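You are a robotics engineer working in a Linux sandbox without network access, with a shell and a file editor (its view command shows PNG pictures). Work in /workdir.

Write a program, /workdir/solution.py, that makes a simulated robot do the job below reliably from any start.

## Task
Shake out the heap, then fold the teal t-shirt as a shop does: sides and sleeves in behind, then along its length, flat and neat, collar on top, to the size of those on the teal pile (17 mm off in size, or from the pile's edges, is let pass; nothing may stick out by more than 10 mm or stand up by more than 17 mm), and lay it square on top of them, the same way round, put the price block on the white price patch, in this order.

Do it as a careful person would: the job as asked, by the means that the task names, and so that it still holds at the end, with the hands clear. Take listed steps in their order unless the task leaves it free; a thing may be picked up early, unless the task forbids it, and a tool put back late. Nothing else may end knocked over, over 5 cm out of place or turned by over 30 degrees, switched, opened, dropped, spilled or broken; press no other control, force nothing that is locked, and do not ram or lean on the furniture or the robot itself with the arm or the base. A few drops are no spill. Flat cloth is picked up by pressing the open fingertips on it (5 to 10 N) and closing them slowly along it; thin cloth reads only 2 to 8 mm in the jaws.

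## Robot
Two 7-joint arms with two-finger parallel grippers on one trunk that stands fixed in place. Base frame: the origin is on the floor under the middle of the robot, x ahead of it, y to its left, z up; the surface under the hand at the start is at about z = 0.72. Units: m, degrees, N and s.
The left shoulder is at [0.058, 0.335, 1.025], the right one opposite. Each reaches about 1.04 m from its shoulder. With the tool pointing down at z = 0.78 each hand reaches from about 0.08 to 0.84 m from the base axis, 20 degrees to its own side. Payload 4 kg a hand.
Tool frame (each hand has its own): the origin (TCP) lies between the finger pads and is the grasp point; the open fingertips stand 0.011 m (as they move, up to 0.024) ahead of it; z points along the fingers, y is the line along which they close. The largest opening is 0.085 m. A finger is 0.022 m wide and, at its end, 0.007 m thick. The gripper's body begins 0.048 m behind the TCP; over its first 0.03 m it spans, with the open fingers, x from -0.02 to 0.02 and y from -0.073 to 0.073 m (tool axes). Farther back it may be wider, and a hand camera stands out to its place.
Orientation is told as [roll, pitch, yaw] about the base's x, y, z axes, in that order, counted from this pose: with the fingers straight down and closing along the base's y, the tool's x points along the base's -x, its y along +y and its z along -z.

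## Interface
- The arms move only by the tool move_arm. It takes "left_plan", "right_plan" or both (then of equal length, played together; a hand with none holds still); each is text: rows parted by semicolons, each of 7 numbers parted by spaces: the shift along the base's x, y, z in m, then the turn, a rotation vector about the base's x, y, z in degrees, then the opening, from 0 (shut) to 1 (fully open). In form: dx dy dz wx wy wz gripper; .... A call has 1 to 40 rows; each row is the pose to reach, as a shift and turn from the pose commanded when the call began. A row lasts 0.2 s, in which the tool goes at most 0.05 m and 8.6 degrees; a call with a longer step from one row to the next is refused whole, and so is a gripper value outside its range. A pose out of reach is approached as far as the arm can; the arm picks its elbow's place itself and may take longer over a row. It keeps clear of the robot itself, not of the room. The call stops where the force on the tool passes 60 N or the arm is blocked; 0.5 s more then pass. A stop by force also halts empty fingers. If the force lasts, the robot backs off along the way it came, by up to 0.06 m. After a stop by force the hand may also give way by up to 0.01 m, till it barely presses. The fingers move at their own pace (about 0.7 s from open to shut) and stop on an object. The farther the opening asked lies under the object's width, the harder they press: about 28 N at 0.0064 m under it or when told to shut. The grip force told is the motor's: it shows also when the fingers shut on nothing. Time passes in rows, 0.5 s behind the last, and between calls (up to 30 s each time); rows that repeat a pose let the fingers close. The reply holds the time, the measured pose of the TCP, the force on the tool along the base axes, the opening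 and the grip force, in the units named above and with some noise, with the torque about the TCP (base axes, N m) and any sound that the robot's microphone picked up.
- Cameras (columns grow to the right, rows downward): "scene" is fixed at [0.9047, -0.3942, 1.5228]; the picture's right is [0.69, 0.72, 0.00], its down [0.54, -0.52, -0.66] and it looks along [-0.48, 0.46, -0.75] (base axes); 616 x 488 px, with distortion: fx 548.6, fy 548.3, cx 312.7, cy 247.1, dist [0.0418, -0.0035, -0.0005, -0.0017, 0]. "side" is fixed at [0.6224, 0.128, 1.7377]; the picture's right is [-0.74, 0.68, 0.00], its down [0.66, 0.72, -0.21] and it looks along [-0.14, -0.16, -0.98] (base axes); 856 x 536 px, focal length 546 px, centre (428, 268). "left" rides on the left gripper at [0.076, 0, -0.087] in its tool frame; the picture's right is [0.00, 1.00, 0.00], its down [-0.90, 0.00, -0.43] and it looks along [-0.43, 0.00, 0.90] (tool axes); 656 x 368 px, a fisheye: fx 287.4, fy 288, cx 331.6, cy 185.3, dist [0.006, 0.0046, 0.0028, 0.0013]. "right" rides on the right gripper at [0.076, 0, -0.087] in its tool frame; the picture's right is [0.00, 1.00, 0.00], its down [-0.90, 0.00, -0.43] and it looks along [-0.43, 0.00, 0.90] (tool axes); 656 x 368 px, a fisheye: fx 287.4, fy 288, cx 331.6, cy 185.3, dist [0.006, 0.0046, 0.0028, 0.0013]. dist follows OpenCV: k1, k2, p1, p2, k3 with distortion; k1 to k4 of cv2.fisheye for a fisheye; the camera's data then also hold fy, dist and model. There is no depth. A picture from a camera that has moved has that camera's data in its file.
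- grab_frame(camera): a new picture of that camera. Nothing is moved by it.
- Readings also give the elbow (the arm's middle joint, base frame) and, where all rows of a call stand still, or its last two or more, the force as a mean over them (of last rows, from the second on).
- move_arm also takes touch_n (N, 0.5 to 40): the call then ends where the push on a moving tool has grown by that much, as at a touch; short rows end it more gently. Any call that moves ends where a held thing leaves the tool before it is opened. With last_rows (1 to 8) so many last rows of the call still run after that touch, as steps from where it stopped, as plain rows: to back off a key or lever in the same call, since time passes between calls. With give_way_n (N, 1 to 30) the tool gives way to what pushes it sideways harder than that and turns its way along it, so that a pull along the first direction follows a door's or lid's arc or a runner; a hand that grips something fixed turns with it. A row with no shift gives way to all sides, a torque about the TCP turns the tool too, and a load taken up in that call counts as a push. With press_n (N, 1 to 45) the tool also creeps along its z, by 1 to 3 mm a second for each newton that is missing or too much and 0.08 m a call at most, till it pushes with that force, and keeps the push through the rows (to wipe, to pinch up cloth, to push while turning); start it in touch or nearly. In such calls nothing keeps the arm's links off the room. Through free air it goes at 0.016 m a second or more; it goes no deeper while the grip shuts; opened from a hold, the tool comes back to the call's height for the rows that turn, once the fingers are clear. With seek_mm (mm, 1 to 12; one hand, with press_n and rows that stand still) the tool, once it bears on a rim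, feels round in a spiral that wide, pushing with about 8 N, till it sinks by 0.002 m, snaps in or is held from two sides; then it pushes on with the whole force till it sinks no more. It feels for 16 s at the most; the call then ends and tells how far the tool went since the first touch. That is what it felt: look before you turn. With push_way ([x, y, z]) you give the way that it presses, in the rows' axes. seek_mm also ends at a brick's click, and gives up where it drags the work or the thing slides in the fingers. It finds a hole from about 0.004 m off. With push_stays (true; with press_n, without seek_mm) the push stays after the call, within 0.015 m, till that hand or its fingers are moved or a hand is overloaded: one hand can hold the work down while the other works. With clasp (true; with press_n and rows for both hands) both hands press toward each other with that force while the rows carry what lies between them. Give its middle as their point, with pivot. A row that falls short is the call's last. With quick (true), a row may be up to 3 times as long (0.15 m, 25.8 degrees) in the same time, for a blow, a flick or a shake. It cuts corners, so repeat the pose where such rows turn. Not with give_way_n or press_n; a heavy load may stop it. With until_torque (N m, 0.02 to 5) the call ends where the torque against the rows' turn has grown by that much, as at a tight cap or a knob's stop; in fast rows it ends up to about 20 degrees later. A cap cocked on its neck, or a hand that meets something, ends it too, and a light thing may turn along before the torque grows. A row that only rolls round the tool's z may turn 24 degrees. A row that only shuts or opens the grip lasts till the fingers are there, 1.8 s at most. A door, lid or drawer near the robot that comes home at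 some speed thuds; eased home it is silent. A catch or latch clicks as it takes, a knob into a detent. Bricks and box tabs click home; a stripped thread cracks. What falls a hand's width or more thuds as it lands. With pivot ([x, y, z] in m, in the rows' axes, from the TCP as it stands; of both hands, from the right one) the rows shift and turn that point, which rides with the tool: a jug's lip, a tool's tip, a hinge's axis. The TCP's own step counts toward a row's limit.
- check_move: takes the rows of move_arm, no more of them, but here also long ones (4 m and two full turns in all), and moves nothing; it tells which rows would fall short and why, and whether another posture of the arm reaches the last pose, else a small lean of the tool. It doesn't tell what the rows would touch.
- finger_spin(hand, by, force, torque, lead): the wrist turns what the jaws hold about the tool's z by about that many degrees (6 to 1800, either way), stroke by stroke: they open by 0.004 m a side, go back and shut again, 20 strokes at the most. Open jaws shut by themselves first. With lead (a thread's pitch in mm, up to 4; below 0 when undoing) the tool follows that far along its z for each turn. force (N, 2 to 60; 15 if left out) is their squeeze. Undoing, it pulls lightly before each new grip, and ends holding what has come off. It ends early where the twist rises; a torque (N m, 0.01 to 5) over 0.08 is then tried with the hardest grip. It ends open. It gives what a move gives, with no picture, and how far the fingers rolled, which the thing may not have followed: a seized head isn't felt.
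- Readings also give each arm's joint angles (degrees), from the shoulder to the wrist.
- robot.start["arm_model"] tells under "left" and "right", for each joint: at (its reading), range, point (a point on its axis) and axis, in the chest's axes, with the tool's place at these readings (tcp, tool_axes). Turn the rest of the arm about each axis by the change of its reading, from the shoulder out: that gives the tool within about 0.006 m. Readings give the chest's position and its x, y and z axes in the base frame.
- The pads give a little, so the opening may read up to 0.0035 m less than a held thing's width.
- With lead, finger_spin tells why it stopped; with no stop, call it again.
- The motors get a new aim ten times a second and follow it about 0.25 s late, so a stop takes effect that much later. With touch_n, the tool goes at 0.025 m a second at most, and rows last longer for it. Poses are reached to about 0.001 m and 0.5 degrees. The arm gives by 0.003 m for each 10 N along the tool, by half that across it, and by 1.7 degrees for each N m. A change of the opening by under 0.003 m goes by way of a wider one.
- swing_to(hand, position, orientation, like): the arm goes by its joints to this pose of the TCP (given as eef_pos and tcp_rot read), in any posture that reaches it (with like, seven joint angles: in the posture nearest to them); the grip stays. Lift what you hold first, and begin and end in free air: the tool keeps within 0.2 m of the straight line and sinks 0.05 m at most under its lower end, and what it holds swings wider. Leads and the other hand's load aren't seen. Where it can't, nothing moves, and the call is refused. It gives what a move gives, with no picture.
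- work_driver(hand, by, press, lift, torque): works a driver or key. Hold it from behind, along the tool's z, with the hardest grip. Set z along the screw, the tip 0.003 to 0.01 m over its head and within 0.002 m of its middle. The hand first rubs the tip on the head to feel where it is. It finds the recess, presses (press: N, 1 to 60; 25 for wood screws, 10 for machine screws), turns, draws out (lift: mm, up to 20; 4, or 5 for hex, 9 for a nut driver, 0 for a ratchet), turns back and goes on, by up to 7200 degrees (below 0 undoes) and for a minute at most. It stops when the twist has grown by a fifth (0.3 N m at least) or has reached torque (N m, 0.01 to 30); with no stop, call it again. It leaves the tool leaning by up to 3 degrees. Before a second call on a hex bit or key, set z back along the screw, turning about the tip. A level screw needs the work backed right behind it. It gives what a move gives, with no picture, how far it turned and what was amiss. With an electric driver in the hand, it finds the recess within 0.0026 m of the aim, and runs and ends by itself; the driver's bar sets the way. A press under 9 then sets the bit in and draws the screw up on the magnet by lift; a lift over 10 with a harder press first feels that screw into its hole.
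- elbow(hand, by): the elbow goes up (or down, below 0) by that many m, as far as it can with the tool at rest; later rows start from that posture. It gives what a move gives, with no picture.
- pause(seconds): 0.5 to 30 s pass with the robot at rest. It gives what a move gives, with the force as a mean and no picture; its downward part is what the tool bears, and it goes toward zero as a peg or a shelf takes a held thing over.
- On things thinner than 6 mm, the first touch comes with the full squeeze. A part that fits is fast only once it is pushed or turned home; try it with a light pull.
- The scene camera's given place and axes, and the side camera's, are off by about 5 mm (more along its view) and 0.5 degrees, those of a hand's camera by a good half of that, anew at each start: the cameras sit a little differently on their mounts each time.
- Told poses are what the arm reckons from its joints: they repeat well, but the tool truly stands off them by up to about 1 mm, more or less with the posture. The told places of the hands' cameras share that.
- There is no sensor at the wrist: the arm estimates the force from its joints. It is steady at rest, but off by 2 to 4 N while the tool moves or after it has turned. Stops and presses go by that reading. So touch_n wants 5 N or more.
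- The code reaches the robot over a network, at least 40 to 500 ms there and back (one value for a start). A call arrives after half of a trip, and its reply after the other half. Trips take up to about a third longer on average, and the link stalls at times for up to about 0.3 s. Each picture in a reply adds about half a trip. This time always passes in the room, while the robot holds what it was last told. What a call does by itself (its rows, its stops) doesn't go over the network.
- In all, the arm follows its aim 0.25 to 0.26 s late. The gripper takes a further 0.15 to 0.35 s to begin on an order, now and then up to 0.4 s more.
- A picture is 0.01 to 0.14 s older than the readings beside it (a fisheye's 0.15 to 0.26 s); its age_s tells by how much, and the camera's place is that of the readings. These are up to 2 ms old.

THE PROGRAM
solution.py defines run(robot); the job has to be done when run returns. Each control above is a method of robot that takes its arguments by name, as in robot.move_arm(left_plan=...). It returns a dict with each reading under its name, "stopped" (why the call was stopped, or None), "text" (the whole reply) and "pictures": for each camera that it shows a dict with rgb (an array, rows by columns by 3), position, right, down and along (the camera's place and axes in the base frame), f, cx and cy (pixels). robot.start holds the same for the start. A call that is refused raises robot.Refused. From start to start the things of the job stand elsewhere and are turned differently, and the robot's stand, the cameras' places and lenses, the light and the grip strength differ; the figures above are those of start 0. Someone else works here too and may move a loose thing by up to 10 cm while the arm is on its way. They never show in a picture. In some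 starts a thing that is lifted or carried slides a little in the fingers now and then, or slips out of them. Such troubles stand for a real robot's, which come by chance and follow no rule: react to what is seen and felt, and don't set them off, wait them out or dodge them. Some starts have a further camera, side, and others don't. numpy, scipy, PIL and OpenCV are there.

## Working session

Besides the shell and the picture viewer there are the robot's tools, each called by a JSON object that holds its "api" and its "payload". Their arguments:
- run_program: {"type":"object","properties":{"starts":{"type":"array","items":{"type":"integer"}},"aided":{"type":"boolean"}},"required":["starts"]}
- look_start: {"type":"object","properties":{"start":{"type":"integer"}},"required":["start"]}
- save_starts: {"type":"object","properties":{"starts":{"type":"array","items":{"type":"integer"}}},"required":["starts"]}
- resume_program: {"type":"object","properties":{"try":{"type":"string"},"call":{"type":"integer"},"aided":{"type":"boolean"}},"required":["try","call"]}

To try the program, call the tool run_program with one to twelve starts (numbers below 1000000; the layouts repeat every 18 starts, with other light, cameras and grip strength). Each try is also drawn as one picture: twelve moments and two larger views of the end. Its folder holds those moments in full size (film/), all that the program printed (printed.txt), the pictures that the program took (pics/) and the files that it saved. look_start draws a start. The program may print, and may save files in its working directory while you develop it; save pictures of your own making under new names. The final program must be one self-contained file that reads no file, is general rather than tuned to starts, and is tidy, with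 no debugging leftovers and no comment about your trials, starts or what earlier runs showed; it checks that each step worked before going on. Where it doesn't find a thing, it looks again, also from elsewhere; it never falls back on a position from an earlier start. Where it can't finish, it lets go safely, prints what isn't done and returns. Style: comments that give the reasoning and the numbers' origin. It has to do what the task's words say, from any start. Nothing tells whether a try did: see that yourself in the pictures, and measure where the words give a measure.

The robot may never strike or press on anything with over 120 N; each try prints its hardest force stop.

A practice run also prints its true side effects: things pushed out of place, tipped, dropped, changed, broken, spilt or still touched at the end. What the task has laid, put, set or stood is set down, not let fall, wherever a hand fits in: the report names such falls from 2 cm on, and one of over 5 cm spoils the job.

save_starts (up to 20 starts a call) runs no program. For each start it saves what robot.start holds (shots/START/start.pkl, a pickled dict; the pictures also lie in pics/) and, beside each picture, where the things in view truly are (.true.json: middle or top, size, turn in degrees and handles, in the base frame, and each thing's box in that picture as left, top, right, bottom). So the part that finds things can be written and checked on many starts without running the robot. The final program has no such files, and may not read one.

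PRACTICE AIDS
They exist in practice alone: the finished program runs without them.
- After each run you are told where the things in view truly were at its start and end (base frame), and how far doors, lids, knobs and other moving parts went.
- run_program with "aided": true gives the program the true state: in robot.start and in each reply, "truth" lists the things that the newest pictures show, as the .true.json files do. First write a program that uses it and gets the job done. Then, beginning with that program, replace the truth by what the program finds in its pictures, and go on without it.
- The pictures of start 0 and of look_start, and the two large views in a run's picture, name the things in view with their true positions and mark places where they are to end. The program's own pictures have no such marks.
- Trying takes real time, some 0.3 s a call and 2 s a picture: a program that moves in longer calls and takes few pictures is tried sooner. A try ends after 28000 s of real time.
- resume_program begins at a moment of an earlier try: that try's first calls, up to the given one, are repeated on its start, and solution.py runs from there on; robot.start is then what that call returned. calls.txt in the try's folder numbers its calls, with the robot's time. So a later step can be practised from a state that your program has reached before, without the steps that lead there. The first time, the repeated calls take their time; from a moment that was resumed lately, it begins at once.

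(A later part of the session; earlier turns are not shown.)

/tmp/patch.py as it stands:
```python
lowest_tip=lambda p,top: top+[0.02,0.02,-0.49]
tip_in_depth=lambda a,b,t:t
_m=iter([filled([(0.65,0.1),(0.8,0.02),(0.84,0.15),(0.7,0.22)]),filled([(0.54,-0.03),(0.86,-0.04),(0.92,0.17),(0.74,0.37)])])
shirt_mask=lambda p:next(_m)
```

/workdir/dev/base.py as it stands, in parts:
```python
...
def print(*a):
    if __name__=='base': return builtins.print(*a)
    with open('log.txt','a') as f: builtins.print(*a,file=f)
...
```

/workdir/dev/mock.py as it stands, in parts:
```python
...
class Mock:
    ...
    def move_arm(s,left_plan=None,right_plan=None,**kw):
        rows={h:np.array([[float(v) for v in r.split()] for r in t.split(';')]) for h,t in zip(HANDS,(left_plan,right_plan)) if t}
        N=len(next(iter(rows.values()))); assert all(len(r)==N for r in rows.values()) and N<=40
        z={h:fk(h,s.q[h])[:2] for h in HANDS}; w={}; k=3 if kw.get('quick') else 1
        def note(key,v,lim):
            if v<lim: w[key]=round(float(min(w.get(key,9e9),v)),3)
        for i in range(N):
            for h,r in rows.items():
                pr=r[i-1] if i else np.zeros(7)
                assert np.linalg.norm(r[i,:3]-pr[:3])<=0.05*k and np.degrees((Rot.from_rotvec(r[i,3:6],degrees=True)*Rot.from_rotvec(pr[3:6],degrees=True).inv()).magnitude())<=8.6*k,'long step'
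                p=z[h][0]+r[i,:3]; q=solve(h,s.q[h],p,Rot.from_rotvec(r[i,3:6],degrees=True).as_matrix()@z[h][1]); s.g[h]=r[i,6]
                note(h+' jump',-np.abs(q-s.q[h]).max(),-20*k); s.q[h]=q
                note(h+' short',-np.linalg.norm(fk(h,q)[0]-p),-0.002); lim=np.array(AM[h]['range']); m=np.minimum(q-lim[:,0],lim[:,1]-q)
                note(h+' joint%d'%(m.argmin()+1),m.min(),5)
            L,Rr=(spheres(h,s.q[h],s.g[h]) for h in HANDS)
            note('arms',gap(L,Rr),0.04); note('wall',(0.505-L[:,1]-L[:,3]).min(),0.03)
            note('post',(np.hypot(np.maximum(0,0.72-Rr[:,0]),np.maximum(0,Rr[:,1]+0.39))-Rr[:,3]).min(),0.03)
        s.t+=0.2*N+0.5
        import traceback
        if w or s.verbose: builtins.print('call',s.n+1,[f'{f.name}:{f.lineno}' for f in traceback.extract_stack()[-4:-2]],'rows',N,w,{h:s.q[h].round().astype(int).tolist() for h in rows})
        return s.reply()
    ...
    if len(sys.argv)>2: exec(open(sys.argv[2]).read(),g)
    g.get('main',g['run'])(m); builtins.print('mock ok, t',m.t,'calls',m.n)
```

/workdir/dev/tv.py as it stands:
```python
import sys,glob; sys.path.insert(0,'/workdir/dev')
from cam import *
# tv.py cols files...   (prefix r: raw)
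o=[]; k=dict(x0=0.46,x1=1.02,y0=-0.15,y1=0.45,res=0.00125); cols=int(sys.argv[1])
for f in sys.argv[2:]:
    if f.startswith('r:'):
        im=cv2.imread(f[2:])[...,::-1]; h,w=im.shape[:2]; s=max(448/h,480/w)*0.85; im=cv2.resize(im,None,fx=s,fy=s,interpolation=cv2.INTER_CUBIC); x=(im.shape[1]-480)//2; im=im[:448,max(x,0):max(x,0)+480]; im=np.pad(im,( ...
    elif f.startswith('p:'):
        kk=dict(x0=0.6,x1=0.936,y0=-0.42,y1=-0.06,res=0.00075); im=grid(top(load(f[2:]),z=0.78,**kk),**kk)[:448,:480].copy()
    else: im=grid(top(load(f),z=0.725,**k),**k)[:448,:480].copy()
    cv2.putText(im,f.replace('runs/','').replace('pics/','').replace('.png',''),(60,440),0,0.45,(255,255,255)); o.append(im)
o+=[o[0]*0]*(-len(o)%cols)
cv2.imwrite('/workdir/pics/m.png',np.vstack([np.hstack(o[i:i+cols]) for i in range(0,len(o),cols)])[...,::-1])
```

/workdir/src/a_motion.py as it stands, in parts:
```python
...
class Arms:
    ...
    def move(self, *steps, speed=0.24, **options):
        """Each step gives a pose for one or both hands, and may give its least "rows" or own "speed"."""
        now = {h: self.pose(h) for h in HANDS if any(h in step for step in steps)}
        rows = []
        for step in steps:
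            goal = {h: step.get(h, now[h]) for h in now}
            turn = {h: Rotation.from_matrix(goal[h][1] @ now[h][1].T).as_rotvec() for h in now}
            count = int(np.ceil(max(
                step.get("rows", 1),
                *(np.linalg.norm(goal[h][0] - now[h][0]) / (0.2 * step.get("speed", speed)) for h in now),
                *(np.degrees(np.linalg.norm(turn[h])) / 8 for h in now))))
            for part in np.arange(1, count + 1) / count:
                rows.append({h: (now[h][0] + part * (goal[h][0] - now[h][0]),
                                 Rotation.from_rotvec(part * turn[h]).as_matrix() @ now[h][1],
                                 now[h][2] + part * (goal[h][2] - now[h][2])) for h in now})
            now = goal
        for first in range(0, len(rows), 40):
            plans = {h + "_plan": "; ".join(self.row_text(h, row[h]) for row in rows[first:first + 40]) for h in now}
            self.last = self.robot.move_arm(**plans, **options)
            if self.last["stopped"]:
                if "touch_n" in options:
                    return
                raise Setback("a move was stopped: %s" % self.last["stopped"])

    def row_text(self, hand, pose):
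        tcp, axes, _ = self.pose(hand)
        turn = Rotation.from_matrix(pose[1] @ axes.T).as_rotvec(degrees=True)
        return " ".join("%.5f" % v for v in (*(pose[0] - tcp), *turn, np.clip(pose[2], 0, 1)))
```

{"api": "run_program", "payload": {"starts": [0,1,2,3,4,5,6,7,8,9,13,15], "aided": true}}

```text
start 0: the program ran to its end; ended at 28 s after 7 calls; force stops 0; side effects: none; picture: runs/014_start0/film.png
truly, at the start (base frame, m): teal t-shirt middle [0.745, 0.146, 0.752], its own corners (two of the hem, then the upper outer ends) [[0.666, 0.141, 0.721], [0.738, 0.151, 0.721], [0.794, 0.048, 0.721], [0.69, 0.223, 0.721]], the middle of its top edge [0.829, 0.124, 0.725], 20% lying open; price block middle [0.563, 0.337, 0.735], turned -105.0 degrees; white price patch top [0.568, -0.25, 0.729], turned -90.0 degrees; market board middle [0.703, -0.251, 0.724], turned -90.0 degrees; folded teal t-shirt middle [0.751, -0.254, 0.76], turned -89.0 degrees; folded teal t-shirt middle [0.749, -0.251, 0.739], turned -92.0 degrees
truly, at the end (base frame, m): teal t-shirt middle [0.744, 0.148, 0.751], its own corners (two of the hem, then the upper outer ends) [[0.666, 0.141, 0.721], [0.738, 0.151, 0.721], [0.794, 0.048, 0.721], [0.688, 0.237, 0.721]], the middle of its top edge [0.829, 0.124, 0.725], 21% lying open; price block middle [0.563, 0.337, 0.735], turned -105.0 degrees; white price patch top [0.568, -0.25, 0.729], turned -90.0 degrees; folded teal t-shirt middle [0.751, -0.254, 0.76], turned -89.0 degrees; market board middle [0.703, -0.251, 0.724], turned -90.0 degrees; folded teal t-shirt middle [0.749, -0.251, 0.739], turned -92.0 degrees
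ERR Setback('the left hand holds nothing')

start 1: the program ran to its end; ended at 27 s after 7 calls; force stops 0; side effects: none; picture: runs/014_start1/film.png
truly, at the start (base frame, m): teal t-shirt middle [0.742, 0.123, 0.755], its own corners (two of the hem, then the upper outer ends) [[0.735, 0.08, 0.721], [0.715, 0.13, 0.722], [0.733, 0.239, 0.721], [0.8, 0.084, 0.721]], the middle of its top edge [0.743, 0.153, 0.777], 18% lying open; price block middle [0.568, 0.35, 0.735], turned -78.0 degrees; white price patch top [0.571, -0.207, 0.729], turned -96.0 degrees; market board middle [0.706, -0.221, 0.724], turned -96.0 degrees; folded teal t-shirt middle [0.753, -0.229, 0.76], turned -95.0 degrees; folded teal t-shirt middle [0.751, -0.231, 0.739], turned -98.0 degrees
truly, at the end (base frame, m): teal t-shirt middle [0.744, 0.129, 0.752], its own corners (two of the hem, then the upper outer ends) [[0.735, 0.08, 0.721], [0.715, 0.13, 0.722], [0.735, 0.262, 0.737], [0.8, 0.084, 0.721]], the middle of its top edge [0.748, 0.167, 0.763], 20% lying open; price block middle [0.568, 0.35, 0.735], turned -78.0 degrees; white price patch top [0.571, -0.207, 0.729], turned -96.0 degrees; folded teal t-shirt middle [0.753, -0.229, 0.76], turned -95.0 degrees; market board middle [0.706, -0.221, 0.724], turned -96.0 degrees; folded teal t-shirt middle [0.751, -0.231, 0.739], turned -98.0 degrees
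ERR Setback('the left hand holds nothing')

start 2: the program ran to its end; ended at 30 s after 7 calls; force stops 0; side effects: none; picture: runs/014_start2/film.png
truly, at the start (base frame, m): teal t-shirt middle [0.742, 0.123, 0.755], its own corners (two of the hem, then the upper outer ends) [[0.735, 0.08, 0.721], [0.715, 0.13, 0.722], [0.733, 0.239, 0.721], [0.8, 0.084, 0.721]], the middle of its top edge [0.743, 0.153, 0.777], 18% lying open; price block middle [0.573, 0.375, 0.735], turned -108.0 degrees; white price patch top [0.582, -0.236, 0.729], turned -85.0 degrees
truly, at the end (base frame, m): teal t-shirt middle [0.744, 0.131, 0.751], its own corners (two of the hem, then the upper outer ends) [[0.735, 0.08, 0.721], [0.715, 0.13, 0.722], [0.741, 0.261, 0.731], [0.8, 0.084, 0.721]], the middle of its top edge [0.748, 0.17, 0.76], 20% lying open; price block middle [0.573, 0.375, 0.735], turned -108.0 degrees; white price patch top [0.582, -0.236, 0.729], turned -85.0 degrees; folded teal t-shirt middle [0.765, -0.224, 0.76], turned -84.0 degrees; market board middle [0.717, -0.225, 0.724], turned -85.0 degrees; folded teal t-shirt middle [0.765, -0.218, 0.739], turned -87.0 degrees
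ERR Setback('the left hand holds nothing')

start 3: the program ran to its end; ended at 29 s after 7 calls; force stops 0; side effects: none; picture: runs/014_start3/film.png
truly, at the start (base frame, m): teal t-shirt middle [0.745, 0.146, 0.752], its own corners (two of the hem, then the upper outer ends) [[0.666, 0.142, 0.721], [0.738, 0.151, 0.721], [0.794, 0.048, 0.721], [0.69, 0.223, 0.721]], the middle of its top edge [0.829, 0.124, 0.725], 20% lying open; price block middle [0.546, 0.348, 0.735], turned -123.0 degrees; white price patch top [0.595, -0.251, 0.729], turned -90.0 degrees
truly, at the end (base frame, m): teal t-shirt middle [0.743, 0.15, 0.75], its own corners (two of the hem, then the upper outer ends) [[0.666, 0.142, 0.721], [0.738, 0.151, 0.721], [0.794, 0.048, 0.721], [0.684, 0.269, 0.721]], the middle of its top edge [0.829, 0.124, 0.725], 23% lying open; price block middle [0.546, 0.348, 0.735], turned -123.0 degrees; white price patch top [0.595, -0.251, 0.729], turned -90.0 degrees; market board middle [0.73, -0.251, 0.724], turned -90.0 degrees; folded teal t-shirt middle [0.778, -0.253, 0.76], turned -89.0 degrees; folded teal t-shirt middle [0.776, -0.25, 0.739], turned -91.0 degrees
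ERR Setback('the left hand holds nothing')

start 4: the program ran to its end; ended at 28 s after 7 calls; force stops 0; side effects: none; picture: runs/014_start4/film.png
truly, at the start (base frame, m): teal t-shirt middle [0.745, 0.146, 0.752], its own corners (two of the hem, then the upper outer ends) [[0.666, 0.141, 0.721], [0.738, 0.151, 0.721], [0.794, 0.048, 0.721], [0.69, 0.223, 0.721]], the middle of its top edge [0.829, 0.124, 0.725], 20% lying open; price block middle [0.578, 0.353, 0.735], turned -88.0 degrees; white price patch top [0.585, -0.243, 0.729], turned -84.0 degrees
truly, at the end (base frame, m): teal t-shirt middle [0.744, 0.152, 0.75], its own corners (two of the hem, then the upper outer ends) [[0.666, 0.141, 0.721], [0.738, 0.151, 0.721], [0.794, 0.048, 0.721], [0.705, 0.296, 0.733]], the middle of its top edge [0.829, 0.124, 0.725], 24% lying open; price block middle [0.578, 0.353, 0.735], turned -88.0 degrees; white price patch top [0.585, -0.243, 0.729], turned -84.0 degrees; folded teal t-shirt middle [0.767, -0.227, 0.76], turned -83.0 degrees; market board middle [0.719, -0.229, 0.724], turned -84.0 degrees; folded teal t-shirt middle [0.767, -0.219, 0.739], turned -85.0 degrees
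ERR Setback('the left hand holds nothing')

start 5: the program ran to its end; ended at 27 s after 7 calls; force stops 0; side effects: none; picture: runs/014_start5/film.png
truly, at the start (base frame, m): teal t-shirt middle [0.742, 0.124, 0.755], its own corners (two of the hem, then the upper outer ends) [[0.735, 0.08, 0.721], [0.715, 0.13, 0.722], [0.732, 0.24, 0.721], [0.8, 0.084, 0.721]], the middle of its top edge [0.743, 0.153, 0.777], 18% lying open; price block middle [0.545, 0.363, 0.735], turned -73.0 degrees; white price patch top [0.568, -0.249, 0.729], turned -89.0 degrees; market board middle [0.703, -0.247, 0.724], turned -89.0 degrees; folded teal t-shirt middle [0.751, -0.249, 0.76], turned -88.0 degrees; folded teal t-shirt middle [0.75, -0.245, 0.739], turned -90.0 degrees
truly, at the end (base frame, m): teal t-shirt middle [0.744, 0.13, 0.752], its own corners (two of the hem, then the upper outer ends) [[0.735, 0.08, 0.721], [0.715, 0.13, 0.722], [0.734, 0.261, 0.735], [0.8, 0.084, 0.721]], the middle of its top edge [0.747, 0.168, 0.762], 20% lying open; price block middle [0.545, 0.363, 0.735], turned -73.0 degrees; white price patch top [0.568, -0.249, 0.729], turned -89.0 degrees; folded teal t-shirt middle [0.751, -0.249, 0.76], turned -88.0 degrees; market board middle [0.703, -0.247, 0.724], turned -89.0 degrees; folded teal t-shirt middle [0.75, -0.245, 0.739], turned -90.0 degrees
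ERR Setback('the left hand holds nothing')

start 6: the program ran to its end; ended at 28 s after 7 calls; force stops 0; side effects: none; picture: runs/014_start6/film.png
truly, at the start (base frame, m): teal t-shirt middle [0.742, 0.15, 0.755], its own corners (two of the hem, then the upper outer ends) [[0.749, 0.193, 0.721], [0.769, 0.143, 0.722], [0.752, 0.034, 0.721], [0.684, 0.189, 0.721]], the middle of its top edge [0.741, 0.12, 0.777], 18% lying open; price block middle [0.571, 0.395, 0.735], turned -76.0 degrees; white price patch top [0.586, -0.215, 0.729], turned -97.0 degrees
truly, at the end (base frame, m): teal t-shirt middle [0.741, 0.145, 0.752], its own corners (two of the hem, then the upper outer ends) [[0.749, 0.193, 0.721], [0.769, 0.143, 0.722], [0.748, 0.016, 0.731], [0.684, 0.189, 0.721]], the middle of its top edge [0.739, 0.107, 0.765], 20% lying open; price block middle [0.571, 0.395, 0.735], turned -76.0 degrees; white price patch top [0.586, -0.215, 0.729], turned -97.0 degrees; market board middle [0.72, -0.231, 0.724], turned -97.0 degrees; folded teal t-shirt middle [0.767, -0.239, 0.76], turned -95.0 degrees; folded teal t-shirt middle [0.765, -0.241, 0.739], turned -98.0 degrees
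ERR Setback('the left hand holds nothing')

start 7: the program ran to its end; ended at 27 s after 7 calls; force stops 0; side effects: none; picture: runs/014_start7/film.png
truly, at the start (base frame, m): teal t-shirt middle [0.742, 0.123, 0.755], its own corners (two of the hem, then the upper outer ends) [[0.735, 0.08, 0.721], [0.715, 0.13, 0.722], [0.733, 0.239, 0.721], [0.8, 0.084, 0.721]], the middle of its top edge [0.743, 0.153, 0.777], 18% lying open; price block middle [0.576, 0.358, 0.735], turned -62.0 degrees; white price patch top [0.571, -0.224, 0.729], turned -95.0 degrees; market board middle [0.705, -0.237, 0.724], turned -95.0 degrees; folded teal t-shirt middle [0.752, -0.244, 0.76], turned -94.0 degrees; folded teal t-shirt middle [0.751, -0.245, 0.739], turned -97.0 degrees
truly, at the end (base frame, m): teal t-shirt middle [0.744, 0.13, 0.751], its own corners (two of the hem, then the upper outer ends) [[0.735, 0.08, 0.721], [0.715, 0.13, 0.722], [0.732, 0.265, 0.735], [0.8, 0.084, 0.721]], the middle of its top edge [0.747, 0.17, 0.761], 20% lying open; price block middle [0.576, 0.358, 0.735], turned -62.0 degrees; white price patch top [0.571, -0.224, 0.729], turned -95.0 degrees; folded teal t-shirt middle [0.752, -0.244, 0.76], turned -94.0 degrees; market board middle [0.705, -0.237, 0.724], turned -95.0 degrees; folded teal t-shirt middle [0.751, -0.245, 0.739], turned -97.0 degrees
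ERR Setback('the left hand holds nothing')

start 8: the program ran to its end; ended at 33 s after 7 calls; force stops 0; side effects: none; picture: runs/014_start8/film.png
truly, at the start (base frame, m): teal t-shirt middle [0.742, 0.15, 0.755], its own corners (two of the hem, then the upper outer ends) [[0.749, 0.193, 0.721], [0.769, 0.143, 0.722], [0.752, 0.034, 0.721], [0.684, 0.189, 0.721]], the middle of its top edge [0.741, 0.12, 0.777], 18% lying open; price block middle [0.535, 0.355, 0.735], turned -96.0 degrees; white price patch top [0.597, -0.228, 0.729], turned -94.0 degrees; market board middle [0.732, -0.237, 0.724], turned -94.0 degrees; folded teal t-shirt middle [0.78, -0.243, 0.76], turned -92.0 degrees; folded teal t-shirt middle [0.778, -0.242, 0.739], turned -95.0 degrees
truly, at the end (base frame, m): teal t-shirt middle [0.741, 0.144, 0.752], its own corners (two of the hem, then the upper outer ends) [[0.749, 0.193, 0.721], [0.769, 0.143, 0.722], [0.746, 0.012, 0.732], [0.684, 0.189, 0.721]], the middle of its top edge [0.739, 0.105, 0.762], 20% lying open; price block middle [0.535, 0.355, 0.735], turned -96.0 degrees; white price patch top [0.597, -0.228, 0.729], turned -94.0 degrees; market board middle [0.732, -0.237, 0.724], turned -94.0 degrees; folded teal t-shirt middle [0.78, -0.243, 0.76], turned -92.0 degrees; folded teal t-shirt middle [0.778, -0.242, 0.739], turned -95.0 degrees
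ERR Setback('the left hand holds nothing')

start 9: the program ran to its end; ended at 26 s after 7 calls; force stops 0; side effects: none; picture: runs/014_start9/film.png
truly, at the start (base frame, m): teal t-shirt middle [0.742, 0.15, 0.755], its own corners (two of the hem, then the upper outer ends) [[0.749, 0.194, 0.721], [0.769, 0.144, 0.722], [0.752, 0.034, 0.721], [0.684, 0.19, 0.721]], the middle of its top edge [0.741, 0.121, 0.777], 18% lying open; price block middle [0.533, 0.374, 0.735], turned -94.0 degrees; white price patch top [0.569, -0.227, 0.729], turned -91.0 degrees
truly, at the end (base frame, m): teal t-shirt middle [0.741, 0.145, 0.752], its own corners (two of the hem, then the upper outer ends) [[0.749, 0.194, 0.721], [0.769, 0.144, 0.722], [0.748, 0.016, 0.732], [0.684, 0.19, 0.721]], the middle of its top edge [0.738, 0.105, 0.765], 20% lying open; price block middle [0.533, 0.374, 0.735], turned -94.0 degrees; white price patch top [0.569, -0.227, 0.729], turned -91.0 degrees; folded teal t-shirt middle [0.752, -0.234, 0.76], turned -90.0 degrees; market board middle [0.704, -0.23, 0.724], turned -91.0 degrees; folded teal t-shirt middle [0.75, -0.232, 0.739], turned -93.0 degrees
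ERR Setback('the left hand holds nothing')

start 13: the program ran to its end; ended at 30 s after 7 calls; force stops 0; side effects: none; picture: runs/014_start13/film.png
truly, at the start (base frame, m): teal t-shirt middle [0.739, 0.127, 0.752], its own corners (two of the hem, then the upper outer ends) [[0.818, 0.132, 0.721], [0.746, 0.123, 0.721], [0.69, 0.226, 0.721], [0.794, 0.051, 0.721]], the middle of its top edge [0.655, 0.15, 0.725], 20% lying open; price block middle [0.543, 0.35, 0.735], turned -68.0 degrees; white price patch top [0.581, -0.253, 0.729], turned -88.0 degrees; market board middle [0.716, -0.249, 0.724], turned -88.0 degrees; folded teal t-shirt middle [0.764, -0.25, 0.76], turned -87.0 degrees
truly, at the end (base frame, m): teal t-shirt middle [0.74, 0.125, 0.751], its own corners (two of the hem, then the upper outer ends) [[0.818, 0.132, 0.721], [0.746, 0.123, 0.721], [0.69, 0.226, 0.721], [0.795, 0.034, 0.728]], the middle of its top edge [0.655, 0.15, 0.725], 22% lying open; price block middle [0.543, 0.35, 0.735], turned -68.0 degrees; white price patch top [0.581, -0.253, 0.729], turned -88.0 degrees; folded teal t-shirt middle [0.764, -0.25, 0.76], turned -87.0 degrees; market board middle [0.716, -0.249, 0.724], turned -88.0 degrees; folded teal t-shirt middle [0.764, -0.246, 0.739], turned -90.0 degrees
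ERR Setback('the left hand holds nothing')

start 15: the program ran to its end; ended at 29 s after 7 calls; force stops 0; side effects: none; picture: runs/014_start15/film.png
truly, at the start (base frame, m): teal t-shirt middle [0.745, 0.146, 0.752], its own corners (two of the hem, then the upper outer ends) [[0.666, 0.141, 0.721], [0.738, 0.151, 0.721], [0.794, 0.048, 0.721], [0.69, 0.223, 0.721]], the middle of its top edge [0.829, 0.124, 0.725], 20% lying open; price block middle [0.536, 0.353, 0.735], turned -104.0 degrees; white price patch top [0.589, -0.234, 0.729], turned -92.0 degrees
truly, at the end (base frame, m): teal t-shirt middle [0.744, 0.15, 0.751], its own corners (two of the hem, then the upper outer ends) [[0.666, 0.141, 0.721], [0.738, 0.151, 0.721], [0.794, 0.048, 0.721], [0.688, 0.276, 0.722]], the middle of its top edge [0.829, 0.124, 0.725], 23% lying open; price block middle [0.536, 0.353, 0.735], turned -104.0 degrees; white price patch top [0.589, -0.234, 0.729], turned -92.0 degrees; market board middle [0.724, -0.239, 0.724], turned -92.0 degrees; folded teal t-shirt middle [0.772, -0.243, 0.76], turned -91.0 degrees; folded teal t-shirt middle [0.77, -0.241, 0.739], turned -93.0 degrees
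ERR Setback('the left hand holds nothing')
```

```bash
cd /workdir; ls runs | tail -12; sed 's/@.*//' runs/014_start0/log.txt | cut -c1-220; ls runs/014_start0/pics | grep png | tr '\n' ' '; grep -h "^span\|^side" runs/014*/log.txt | tr '\n' ' '
```

```text
014_start0
014_start1
014_start13
014_start15
014_start2
014_start3
014_start4
014_start5
014_start6
014_start7
014_start8
014_start9
#1 swing  real 10 t 8.9  | l [0.605, 0.209, 1.095] w85.3 g0 F[-2, 4, -4] | r [0.513, -0.178, 1.014] w85.3 g0 F[-1, 0, 1] 
#2 swing  real 22 t 16.9  | l [0.605, 0.209, 1.095] w85.3 g0 F[-2, 2, -3] | r [0.605, -0.208, 1.095] w85.3 g0 F[-2, -1, -2] 
#3 move_ overview real 24 t 18.1  | l [0.706, 0.14, 1.094] w85.3 g0 F[-2, 3, -5] | r [0.605, -0.208, 1.094] w85.3 g0 F[-2, 0, -1] 
#4 look left overview ([[0.666, 0.141, 0.721], [0.738, 0.151, 0.721], [0.794, 0.048, 0.721], [0.69, 0.223, 0.721]], 'neck', [0.829, 0.124, 0.725], 'top', 0.831, 'open', 0.2)
#5 move_ pinch_tip/pinch real 74 t 22.6  | l [0.686, 0.235, 0.756] w2.3 g28 F[-1, 2, -6] | r [0.605, -0.209, 1.094] w85.3 g0 F[-2, 0, 0] 
#6 move_  real 105 t 24.9  | l [0.686, 0.234, 0.906] w85.3 g0 F[0, 4, -4] | r [0.605, -0.209, 1.094] w85.3 g0 F[-2, -1, 0] 
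#7 move_ take_lowest_tip real 113 t 28.4  | l [0.744, 0.125, 1.431] w0.0 g21 F[-2, 2, -3] | r [0.578, 0.014, 1.011] w59.6 g0 F[-2, -3, 1] 
Traceback (most recent call last):
  File "solution.py", line 418, in run
    try: main(Spy(robot))
         ~~~~^^^^^^^^^^^^
  File "solution.py", line 373, in main
    span = take_lowest_tip(arms, "left")
  File "solution.py", line 301, in take_lowest_tip
    arms.check_hold(holder)
    ~~~~~~~~~~~~~~~^^^^^^^^
  File "solution.py", line 119, in check_hold
    raise Setback("the %s hand holds nothing" % hand)
<run_path>.Setback: the left hand holds nothing

000_left.png 000_right.png 000_scene.png 000_side.png 006_left.png 
```

```bash
cd /workdir; python3 - <<'EOF'
s=open('src/a_motion.py').read()
s=s.replace('''            plans = {h + "_plan": "; ".join(self.row_text(h, row[h]) for row in rows[first:first + 40]) for h in now}
            self.last = self.robot.move_arm(**plans, **options)
''','''            batch = rows[first:first + 40]
            plans = {h + "_plan": "; ".join(self.row_text(h, row[h]) for row in batch) for h in now}
            self.last = self.robot.move_arm(**plans, **options)
            self.opening.update({h: batch[-1][h][2] for h in now})
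''')
open('src/a_motion.py','w').write(s)
s=open('dev/mock.py').read()
s=s.replace("        s.t+=0.2*N+0.5\n","        s.t+=0.2*N+0.5; s.trace=getattr(s,'trace',[])+['%d:%.1f/%.1f'%(s.n+1,s.g['left'],s.g['right'])]\n").replace("'calls',m.n)","'calls',m.n,*[t for i,t in enumerate(m.trace) if not i or t.split(':')[1]!=m.trace[i-1].split(':')[1]])")
open('dev/mock.py','w').write(s)
EOF
cat src/[a-z]_*.py > solution.py; VARIANT=1 python3 dev/mock.py 3 /tmp/patch.py 2>&1 | tail -12
```

```text
call 23 ['main:385', 'shake:332'] rows 5 {'left short': -0.004, 'left joint4': -2.221} {'left': [14, 37, -8, 39, 7, 48, -3], 'right': [55, 6, 26, 81, -7, 44, 6]}
mock ok, t 56.80000000000001 calls 37 3:1.0/1.0 5:0.0/1.0 7:0.0/0.7 14:0.0/0.0 18:0.5/0.0 19:1.0/0.0 21:0.0/0.0 32:0.4/0.4 33:0.4/1.0 34:1.0/1.0
```

{"api": "run_program", "payload": {"starts": [0,1,2,3,4,6,8,13], "aided": true}}

```text
start 0: the program ran to its end; ended at 86 s after 37 calls; force stops 0; side effects: none; picture: runs/015_start0/film.png
truly, at the start (base frame, m): teal t-shirt middle [0.745, 0.146, 0.752], its own corners (two of the hem, then the upper outer ends) [[0.666, 0.141, 0.721], [0.738, 0.151, 0.721], [0.794, 0.048, 0.721], [0.69, 0.223, 0.721]], the middle of its top edge [0.829, 0.124, 0.725], 20% lying open; price block middle [0.563, 0.337, 0.735], turned -105.0 degrees; white price patch top [0.568, -0.25, 0.729], turned -90.0 degrees; market board middle [0.703, -0.251, 0.724], turned -90.0 degrees; folded teal t-shirt middle [0.751, -0.254, 0.76], turned -89.0 degrees; folded teal t-shirt middle [0.749, -0.251, 0.739], turned -92.0 degrees
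truly, at the end (base frame, m): teal t-shirt middle [0.664, 0.141, 0.727], its own corners (two of the hem, then the upper outer ends) [[0.605, 0.105, 0.729], [0.533, 0.344, 0.774], [0.84, 0.305, 0.729], [0.641, -0.105, 0.736]], the middle of its top edge [0.833, 0.055, 0.723], 78% lying open; price block middle [0.563, 0.337, 0.735], turned -105.0 degrees; white price patch top [0.568, -0.25, 0.729], turned -90.0 degrees; folded teal t-shirt middle [0.751, -0.254, 0.76], turned -89.0 degrees; folded teal t-shirt middle [0.749, -0.251, 0.739], turned -92.0 degrees; market board middle [0.703, -0.251, 0.724], turned -90.0 degrees

start 1: the program ran to its end; ended at 85 s after 37 calls; force stops 0; side effects: none; picture: runs/015_start1/film.png
truly, at the start (base frame, m): teal t-shirt middle [0.742, 0.123, 0.755], its own corners (two of the hem, then the upper outer ends) [[0.735, 0.08, 0.721], [0.715, 0.13, 0.722], [0.733, 0.239, 0.721], [0.8, 0.084, 0.721]], the middle of its top edge [0.743, 0.153, 0.777], 18% lying open; price block middle [0.568, 0.35, 0.735], turned -78.0 degrees; white price patch top [0.571, -0.207, 0.729], turned -96.0 degrees; market board middle [0.706, -0.221, 0.724], turned -96.0 degrees; folded teal t-shirt middle [0.753, -0.229, 0.76], turned -95.0 degrees; folded teal t-shirt middle [0.751, -0.231, 0.739], turned -98.0 degrees
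truly, at the end (base frame, m): teal t-shirt middle [0.681, 0.118, 0.728], its own corners (two of the hem, then the upper outer ends) [[0.542, -0.07, 0.722], [0.595, 0.156, 0.722], [0.687, 0.384, 0.725], [0.833, -0.083, 0.726]], the middle of its top edge [0.839, 0.174, 0.722], 73% lying open; price block middle [0.568, 0.35, 0.735], turned -78.0 degrees; white price patch top [0.571, -0.207, 0.729], turned -96.0 degrees; folded teal t-shirt middle [0.753, -0.229, 0.76], turned -95.0 degrees; folded teal t-shirt middle [0.751, -0.231, 0.739], turned -98.0 degrees; market board middle [0.706, -0.221, 0.724], turned -96.0 degrees

start 2: the program ran to its end; ended at 97 s after 37 calls; force stops 0; side effects: none; picture: runs/015_start2/film.png
truly, at the start (base frame, m): teal t-shirt middle [0.742, 0.123, 0.755], its own corners (two of the hem, then the upper outer ends) [[0.735, 0.08, 0.721], [0.715, 0.13, 0.722], [0.733, 0.239, 0.721], [0.8, 0.084, 0.721]], the middle of its top edge [0.743, 0.153, 0.777], 18% lying open; price block middle [0.573, 0.375, 0.735], turned -108.0 degrees; white price patch top [0.582, -0.236, 0.729], turned -85.0 degrees
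truly, at the end (base frame, m): teal t-shirt middle [0.669, 0.139, 0.726], its own corners (two of the hem, then the upper outer ends) [[0.513, 0.301, 0.748], [0.542, 0.065, 0.731], [0.655, -0.123, 0.74], [0.826, 0.319, 0.731]], the middle of its top edge [0.832, 0.067, 0.722], 75% lying open; price block middle [0.573, 0.375, 0.735], turned -108.0 degrees; white price patch top [0.582, -0.236, 0.729], turned -85.0 degrees; folded teal t-shirt middle [0.765, -0.224, 0.76], turned -84.0 degrees; market board middle [0.717, -0.225, 0.724], turned -85.0 degrees; folded teal t-shirt middle [0.765, -0.218, 0.739], turned -87.0 degrees

start 3: the program ran to its end; ended at 44 s after 14 calls; force stops 0; side effects: mk tee is still touched; picture: runs/015_start3/film.png
truly, at the start (base frame, m): teal t-shirt middle [0.745, 0.146, 0.752], its own corners (two of the hem, then the upper outer ends) [[0.666, 0.142, 0.721], [0.738, 0.151, 0.721], [0.794, 0.048, 0.721], [0.69, 0.223, 0.721]], the middle of its top edge [0.829, 0.124, 0.725], 20% lying open; price block middle [0.546, 0.348, 0.735], turned -123.0 degrees; white price patch top [0.595, -0.251, 0.729], turned -90.0 degrees
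truly, at the end (base frame, m): teal t-shirt middle [0.776, 0.12, 1.163], its own corners (two of the hem, then the upper outer ends) [[0.746, 0.175, 1.102], [0.779, 0.041, 0.969], [0.786, 0.151, 0.967], [0.763, 0.122, 1.402]], the middle of its top edge [0.835, 0.095, 1.194], 13% lying open; price block middle [0.546, 0.348, 0.735], turned -123.0 degrees; white price patch top [0.595, -0.251, 0.729], turned -90.0 degrees; folded teal t-shirt middle [0.778, -0.253, 0.76], turned -89.0 degrees; folded teal t-shirt middle [0.776, -0.25, 0.739], turned -91.0 degrees; market board middle [0.73, -0.251, 0.724], turned -90.0 degrees
ERR Setback('the right hand holds nothing')

start 4: the program ran to its end; ended at 93 s after 37 calls; force stops 0; side effects: none; picture: runs/015_start4/film.png
truly, at the start (base frame, m): teal t-shirt middle [0.745, 0.146, 0.752], its own corners (two of the hem, then the upper outer ends) [[0.666, 0.141, 0.721], [0.738, 0.151, 0.721], [0.794, 0.048, 0.721], [0.69, 0.223, 0.721]], the middle of its top edge [0.829, 0.124, 0.725], 20% lying open; price block middle [0.578, 0.353, 0.735], turned -88.0 degrees; white price patch top [0.585, -0.243, 0.729], turned -84.0 degrees
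truly, at the end (base frame, m): teal t-shirt middle [0.67, 0.139, 0.725], its own corners (two of the hem, then the upper outer ends) [[0.629, 0.087, 0.734], [0.507, 0.327, 0.762], [0.844, 0.329, 0.732], [0.668, -0.116, 0.737]], the middle of its top edge [0.844, 0.071, 0.722], 82% lying open; price block middle [0.578, 0.353, 0.735], turned -88.0 degrees; white price patch top [0.585, -0.243, 0.729], turned -84.0 degrees; bottle of white paint middle [0.837, -0.48, 1.179], turned -99.0 degrees; folded teal t-shirt middle [0.767, -0.227, 0.76], turned -83.0 degrees; market board middle [0.719, -0.229, 0.724], turned -84.0 degrees; folded teal t-shirt middle [0.767, -0.219, 0.739], turned -85.0 degrees; bottle cap middle [0.837, -0.48, 1.256], turned -99.0 degrees

start 6: the program ran to its end; ended at 85 s after 37 calls; force stops 0; side effects: none; picture: runs/015_start6/film.png
truly, at the start (base frame, m): teal t-shirt middle [0.742, 0.15, 0.755], its own corners (two of the hem, then the upper outer ends) [[0.749, 0.193, 0.721], [0.769, 0.143, 0.722], [0.752, 0.034, 0.721], [0.684, 0.189, 0.721]], the middle of its top edge [0.741, 0.12, 0.777], 18% lying open; price block middle [0.571, 0.395, 0.735], turned -76.0 degrees; white price patch top [0.586, -0.215, 0.729], turned -97.0 degrees
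truly, at the end (base frame, m): teal t-shirt middle [0.685, 0.125, 0.725], its own corners (two of the hem, then the upper outer ends) [[0.514, -0.067, 0.723], [0.572, 0.174, 0.722], [0.729, 0.388, 0.724], [0.835, -0.092, 0.731]], the middle of its top edge [0.866, 0.164, 0.722], 88% lying open; price block middle [0.571, 0.395, 0.735], turned -76.0 degrees; white price patch top [0.586, -0.215, 0.729], turned -97.0 degrees; bottle of white paint middle [0.837, -0.48, 1.179], turned -99.0 degrees; folded teal t-shirt middle [0.767, -0.239, 0.76], turned -95.0 degrees; market board middle [0.72, -0.231, 0.724], turned -97.0 degrees; folded teal t-shirt middle [0.765, -0.241, 0.739], turned -98.0 degrees

start 8: the program ran to its end; ended at 88 s after 37 calls; force stops 0; side effects: none; picture: runs/015_start8/film.png
truly, at the start (base frame, m): teal t-shirt middle [0.742, 0.15, 0.755], its own corners (two of the hem, then the upper outer ends) [[0.749, 0.193, 0.721], [0.769, 0.143, 0.722], [0.752, 0.034, 0.721], [0.684, 0.189, 0.721]], the middle of its top edge [0.741, 0.12, 0.777], 18% lying open; price block middle [0.535, 0.355, 0.735], turned -96.0 degrees; white price patch top [0.597, -0.228, 0.729], turned -94.0 degrees; market board middle [0.732, -0.237, 0.724], turned -94.0 degrees; folded teal t-shirt middle [0.78, -0.243, 0.76], turned -92.0 degrees; folded teal t-shirt middle [0.778, -0.242, 0.739], turned -95.0 degrees
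truly, at the end (base frame, m): teal t-shirt middle [0.69, 0.124, 0.726], its own corners (two of the hem, then the upper outer ends) [[0.527, -0.071, 0.727], [0.568, 0.131, 0.722], [0.729, 0.384, 0.727], [0.835, -0.094, 0.729]], the middle of its top edge [0.868, 0.161, 0.722], 85% lying open; price block middle [0.535, 0.355, 0.735], turned -96.0 degrees; white price patch top [0.597, -0.228, 0.729], turned -94.0 degrees; bottle of white paint middle [0.837, -0.48, 1.179], turned -99.0 degrees; folded teal t-shirt middle [0.78, -0.243, 0.76], turned -92.0 degrees; market board middle [0.732, -0.237, 0.724], turned -94.0 degrees; folded teal t-shirt middle [0.778, -0.242, 0.739], turned -95.0 degrees; bottle cap middle [0.837, -0.48, 1.256], turned -99.0 degrees

start 13: the program ran to its end; ended at 98 s after 37 calls; force stops 0; side effects: none; picture: runs/015_start13/film.png
truly, at the start (base frame, m): teal t-shirt middle [0.739, 0.127, 0.752], its own corners (two of the hem, then the upper outer ends) [[0.818, 0.132, 0.721], [0.746, 0.123, 0.721], [0.69, 0.226, 0.721], [0.794, 0.051, 0.721]], the middle of its top edge [0.655, 0.15, 0.725], 20% lying open; price block middle [0.543, 0.35, 0.735], turned -68.0 degrees; white price patch top [0.581, -0.253, 0.729], turned -88.0 degrees; market board middle [0.716, -0.249, 0.724], turned -88.0 degrees; folded teal t-shirt middle [0.764, -0.25, 0.76], turned -87.0 degrees
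truly, at the end (base frame, m): teal t-shirt middle [0.695, 0.12, 0.727], its own corners (two of the hem, then the upper outer ends) [[0.64, 0.225, 0.744], [0.555, -0.059, 0.721], [0.832, -0.098, 0.73], [0.689, 0.355, 0.731]], the middle of its top edge [0.855, 0.16, 0.722], 70% lying open; price block middle [0.543, 0.35, 0.735], turned -68.0 degrees; white price patch top [0.581, -0.253, 0.729], turned -88.0 degrees; folded teal t-shirt middle [0.764, -0.25, 0.76], turned -87.0 degrees; market board middle [0.716, -0.249, 0.724], turned -88.0 degrees; folded teal t-shirt middle [0.764, -0.246, 0.739], turned -90.0 degrees
```

```bash
cd /workdir; sed 's/@.*//' runs/015_start0/log.txt | cut -c1-220; ls runs/015_start0/pics | grep png | tr '\n' ' '; grep -h "^span\|^side" runs/015*/log.txt | tr '\n' ' '
```

```text
#1 swing  real 11 t 8.9  | l [0.605, 0.209, 1.095] w85.3 g0 F[-2, 4, -4] | r [0.513, -0.178, 1.014] w85.3 g0 F[-1, 0, 1] 
#2 swing  real 21 t 16.9  | l [0.605, 0.209, 1.095] w85.3 g0 F[-1, 3, -4] | r [0.605, -0.209, 1.094] w85.3 g0 F[-2, -1, -1] 
#3 move_ overview real 24 t 18.1  | l [0.706, 0.14, 1.094] w85.3 g0 F[-2, 2, -5] | r [0.605, -0.208, 1.094] w85.3 g0 F[-2, 1, -1] 
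#4 look left overview ([[0.666, 0.141, 0.721], [0.738, 0.151, 0.721], [0.794, 0.048, 0.721], [0.69, 0.223, 0.721]], 'neck', [0.829, 0.124, 0.725], 'top', 0.831, 'open', 0.2)
#5 move_ pinch_tip/pinch real 71 t 22.7  | l [0.685, 0.233, 0.757] w2.7 g28 F[-1, 2, -6] | r [0.605, -0.209, 1.094] w85.3 g0 F[-2, -1, 0] 
#6 move_  real 100 t 24.4  | l [0.685, 0.233, 0.908] w2.7 g28 F[-1, 3, -5] | r [0.605, -0.209, 1.094] w85.3 g0 F[-2, -1, 0] 
#7 move_ take_lowest_tip real 161 t 28.3  | l [0.744, 0.125, 1.429] w2.3 g27 F[-2, 3, -4] | r [0.578, 0.013, 1.01] w60.1 g0 F[0, -3, 0] 
#8 pause take_lowest_tip real 183 t 30.0  | l [0.744, 0.125, 1.429] w2.3 g28 F[-3, 3, -4] | r [0.578, 0.013, 1.01] w60.1 g0 F[-1, -4, 1] 
#9 look right take_lowest_tip ([[0.745, 0.182, 1.106], [0.787, 0.044, 0.938], [0.783, 0.154, 0.972], [0.772, 0.117, 1.421]], 'neck', [0.844, 0.106, 1.199], 'top', 1.435, 'open', 0.13)
#10 move_ take_lowest_tip real 209 t 32.1  | l [0.744, 0.125, 1.429] w2.3 g28 F[-2, 2, -4] | r [0.677, -0.092, 0.878] w60.1 g0 F[-1, -3, 0] 
#11 look right take_lowest_tip ([[0.756, 0.185, 1.106], [0.778, 0.043, 0.939], [0.789, 0.15, 0.972], [0.772, 0.117, 1.421]], 'neck', [0.843, 0.097, 1.199], 'top', 1.435, 'open', 0.13)
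#12 move_ take_lowest_tip real 232 t 34.2  | l [0.744, 0.125, 1.429] w2.3 g28 F[-2, 3, -4] | r [0.636, -0.012, 0.879] w60.1 g0 F[-2, -2, 1] 
#13 look right take_lowest_tip ([[0.765, 0.187, 1.106], [0.766, 0.046, 0.938], [0.793, 0.148, 0.972], [0.772, 0.117, 1.421]], 'neck', [0.841, 0.09, 1.2], 'top', 1.435, 'open', 0.12)
tip [0.796 0.066 0.941]
#14 move_ take_lowest_tip real 303 t 39.8  | l [0.744, 0.125, 1.429] w2.3 g28 F[-1, 3, -3] | r [0.796, 0.067, 0.949] w1.7 g28 F[-1, -3, 0] 
span 0.4644885669893237
#15 move_ lay_diagonal real 356 t 43.6  | l [0.867, 0.299, 1.124] w2.3 g28 F[-2, 1, -4] | r [0.671, -0.099, 1.125] w1.7 g28 F[-3, -1, 0] 
#16 move_ lay_diagonal/shake real 389 t 46.1  | l [0.867, 0.3, 1.124] w2.3 g27 F[-1, 3, -3] | r [0.672, -0.1, 1.126] w1.7 g27 F[-1, -1, -1] 
#17 move_ lay_diagonal real 458 t 50.7  | l [0.741, 0.367, 0.767] w2.3 g28 F[-2, 2, -4] | r [0.542, -0.029, 0.766] w1.7 g28 F[0, -1, 0] 
#18 move_ lay_diagonal real 487 t 53.2  | l [0.711, 0.367, 0.967] w42.4 g0 F[0, 3, -4] | r [0.542, -0.029, 0.766] w1.7 g28 F[-1, -1, 0] 
#19 move_ overview real 509 t 55.1  | l [0.705, 0.14, 1.094] w84.8 g0 F[-1, 4, -4] | r [0.542, -0.029, 0.766] w1.7 g28 F[-1, -1, 0] 
#20 look left overview ([[0.766, 0.048, 0.722], [0.526, -0.039, 0.784], [0.854, -0.076, 0.734], [0.764, 0.374, 0.731]], 'neck', [0.905, 0.178, 0.722], 'top', 0.802, 'open', 0.67)
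#21 move_ pinch_tip/pinch real 609 t 59.9  | l [0.832, -0.07, 0.757] w2.1 g29 F[-1, 3, -4] | r [0.542, -0.029, 0.766] w1.7 g28 F[-2, -1, 0] 
#22 move_  real 705 t 63.8  | l [0.837, 0.084, 1.262] w2.1 g28 F[-2, 3, -4] | r [0.56, -0.006, 1.264] w1.7 g28 F[-1, -3, 0] 
#23 move_ shake real 766 t 66.5  | l [0.836, 0.084, 1.332] w2.1 g28 F[-3, 2, -4] | r [0.56, -0.006, 1.343] w1.7 g28 F[-2, -1, 0] 
#24 look left  ([[0.651, 0.009, 1.116], [0.54, -0.02, 1.351], [0.858, 0.077, 1.308], [0.628, 0.065, 0.894]], 'neck', [0.827, 0.078, 1.054], 'top', 1.375, 'open', 0.16)
#25 look right  ([[0.646, 0.009, 1.114], [0.54, -0.021, 1.351], [0.858, 0.077, 1.308], [0.628, 0.065, 0.894]], 'neck', [0.827, 0.078, 1.054], 'top', 1.375, 'open', 0.16)
#26 look scene  ([[0.649, 0.009, 1.115], [0.54, -0.02, 1.351], [0.858, 0.077, 1.308], [0.628, 0.064, 0.894]], 'neck', [0.826, 0.079, 1.054], 'top', 1.375, 'open', 0.16)
side 1
#27 move_ lay_side real 892 t 69.5  | l [0.845, -0.181, 1.237] w2.1 g28 F[-2, 4, -4] | r [0.566, -0.236, 1.245] w1.7 g28 F[-1, -2, -1] 
#28 move_ lay_side real 1028 t 73.3  | l [0.835, 0.155, 0.894] w1.7 g28 F[-1, 3, -4] | r [0.542, 0.107, 0.894] w1.7 g28 F[-2, -3, 1] 
#29 look left lay_side ([[0.623, 0.018, 0.73], [0.524, 0.088, 0.9], [0.847, 0.152, 0.863], [0.654, -0.142, 0.73]], 'neck', [0.839, 0.004, 0.722], 'top', 0.923, 'open', 0.54)
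#30 look right lay_side ([[0.623, 0.018, 0.73], [0.524, 0.088, 0.899], [0.847, 0.152, 0.863], [0.654, -0.142, 0.73]], 'neck', [0.839, 0.004, 0.722], 'top', 0.923, 'open', 0.54)
#31 move_ lay_side real 1138 t 75.6  | l [0.825, 0.306, 0.766] w1.7 g28 F[-2, 2, -4] | r [0.533, 0.256, 0.764] w1.7 g28 F[-2, -2, -1] 
#32 move_ lay_side real 1184 t 78.6  | l [0.823, 0.336, 0.916] w33.6 g0 F[-2, 3, -4] | r [0.53, 0.287, 0.913] w34.4 g0 F[-1, -1, 1] 
#33 move_  real 1190 t 82.4  | l [0.823, 0.336, 0.916] w33.6 g0 F[0, 3, -4] | r [0.605, -0.21, 1.094] w84.8 g0 F[-1, -1, 0] 
#34 move_ overview real 1194 t 84.6  | l [0.706, 0.139, 1.095] w85.3 g0 F[-1, 3, -4] | r [0.605, -0.209, 1.094] w84.8 g0 F[-1, -1, 0] 
#35 look left overview ([[0.605, 0.105, 0.729], [0.533, 0.344, 0.774], [0.84, 0.305, 0.729], [0.641, -0.105, 0.736]], 'neck', [0.833, 0.055, 0.723], 'top', 0.775, 'open', 0.78)
#36 move_  real 1199 t 86.1  | l [0.705, 0.24, 1.094] w85.3 g0 F[-1, 2, -3] | r [0.605, -0.209, 1.094] w84.8 g0 F[-1, 0, -1] 
#37 look left  ([[0.605, 0.105, 0.729], [0.533, 0.344, 0.774], [0.84, 0.305, 0.729], [0.641, -0.105, 0.736]], 'neck', [0.833, 0.055, 0.723], 'top', 0.775, 'open', 0.78)
000_left.png 000_right.png 000_scene.png 000_side.png 006_left.png 013_right.png 015_right.png 018_right.png 028_left.png 034_left.png 035_right.png 036_scene.png 040_left.png 041_right.png 048_left.png 050_left.png span 0.4644885669893237 side 1 span 0.4751265135291958 side -1 span 0.4728593978058393 side -1 span 0.46496771314032065 side 1 span 0.4685474522929618 side 1 span 0.45459151202481396 side -1 span 0.4501772005569076 side -1 
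```

```bash
cd /workdir; cat > dev/pk.py <<'EOF'
import sys,glob,re
# pk.py run idx... : the idx-th pictures that the program took, for every start of a run
for d in sorted(glob.glob('/workdir/runs/%s*'%sys.argv[1]),key=lambda s:int(s.split('start')[1])):
    P=[p for p in sorted(glob.glob(d+'/pics/*.png')) if not p.split('/')[-1].startswith('000')]
    for i in sys.argv[2:]:
        pre,_,k=i.rpartition(':')
        if -len(P)<=int(k)<len(P): print((pre+':' if pre else '')+P[int(k)].replace('/workdir/',''))
EOF
python3 dev/tv.py 4 $(python3 dev/pk.py 015 4 10)
```

```text
(no output)
```

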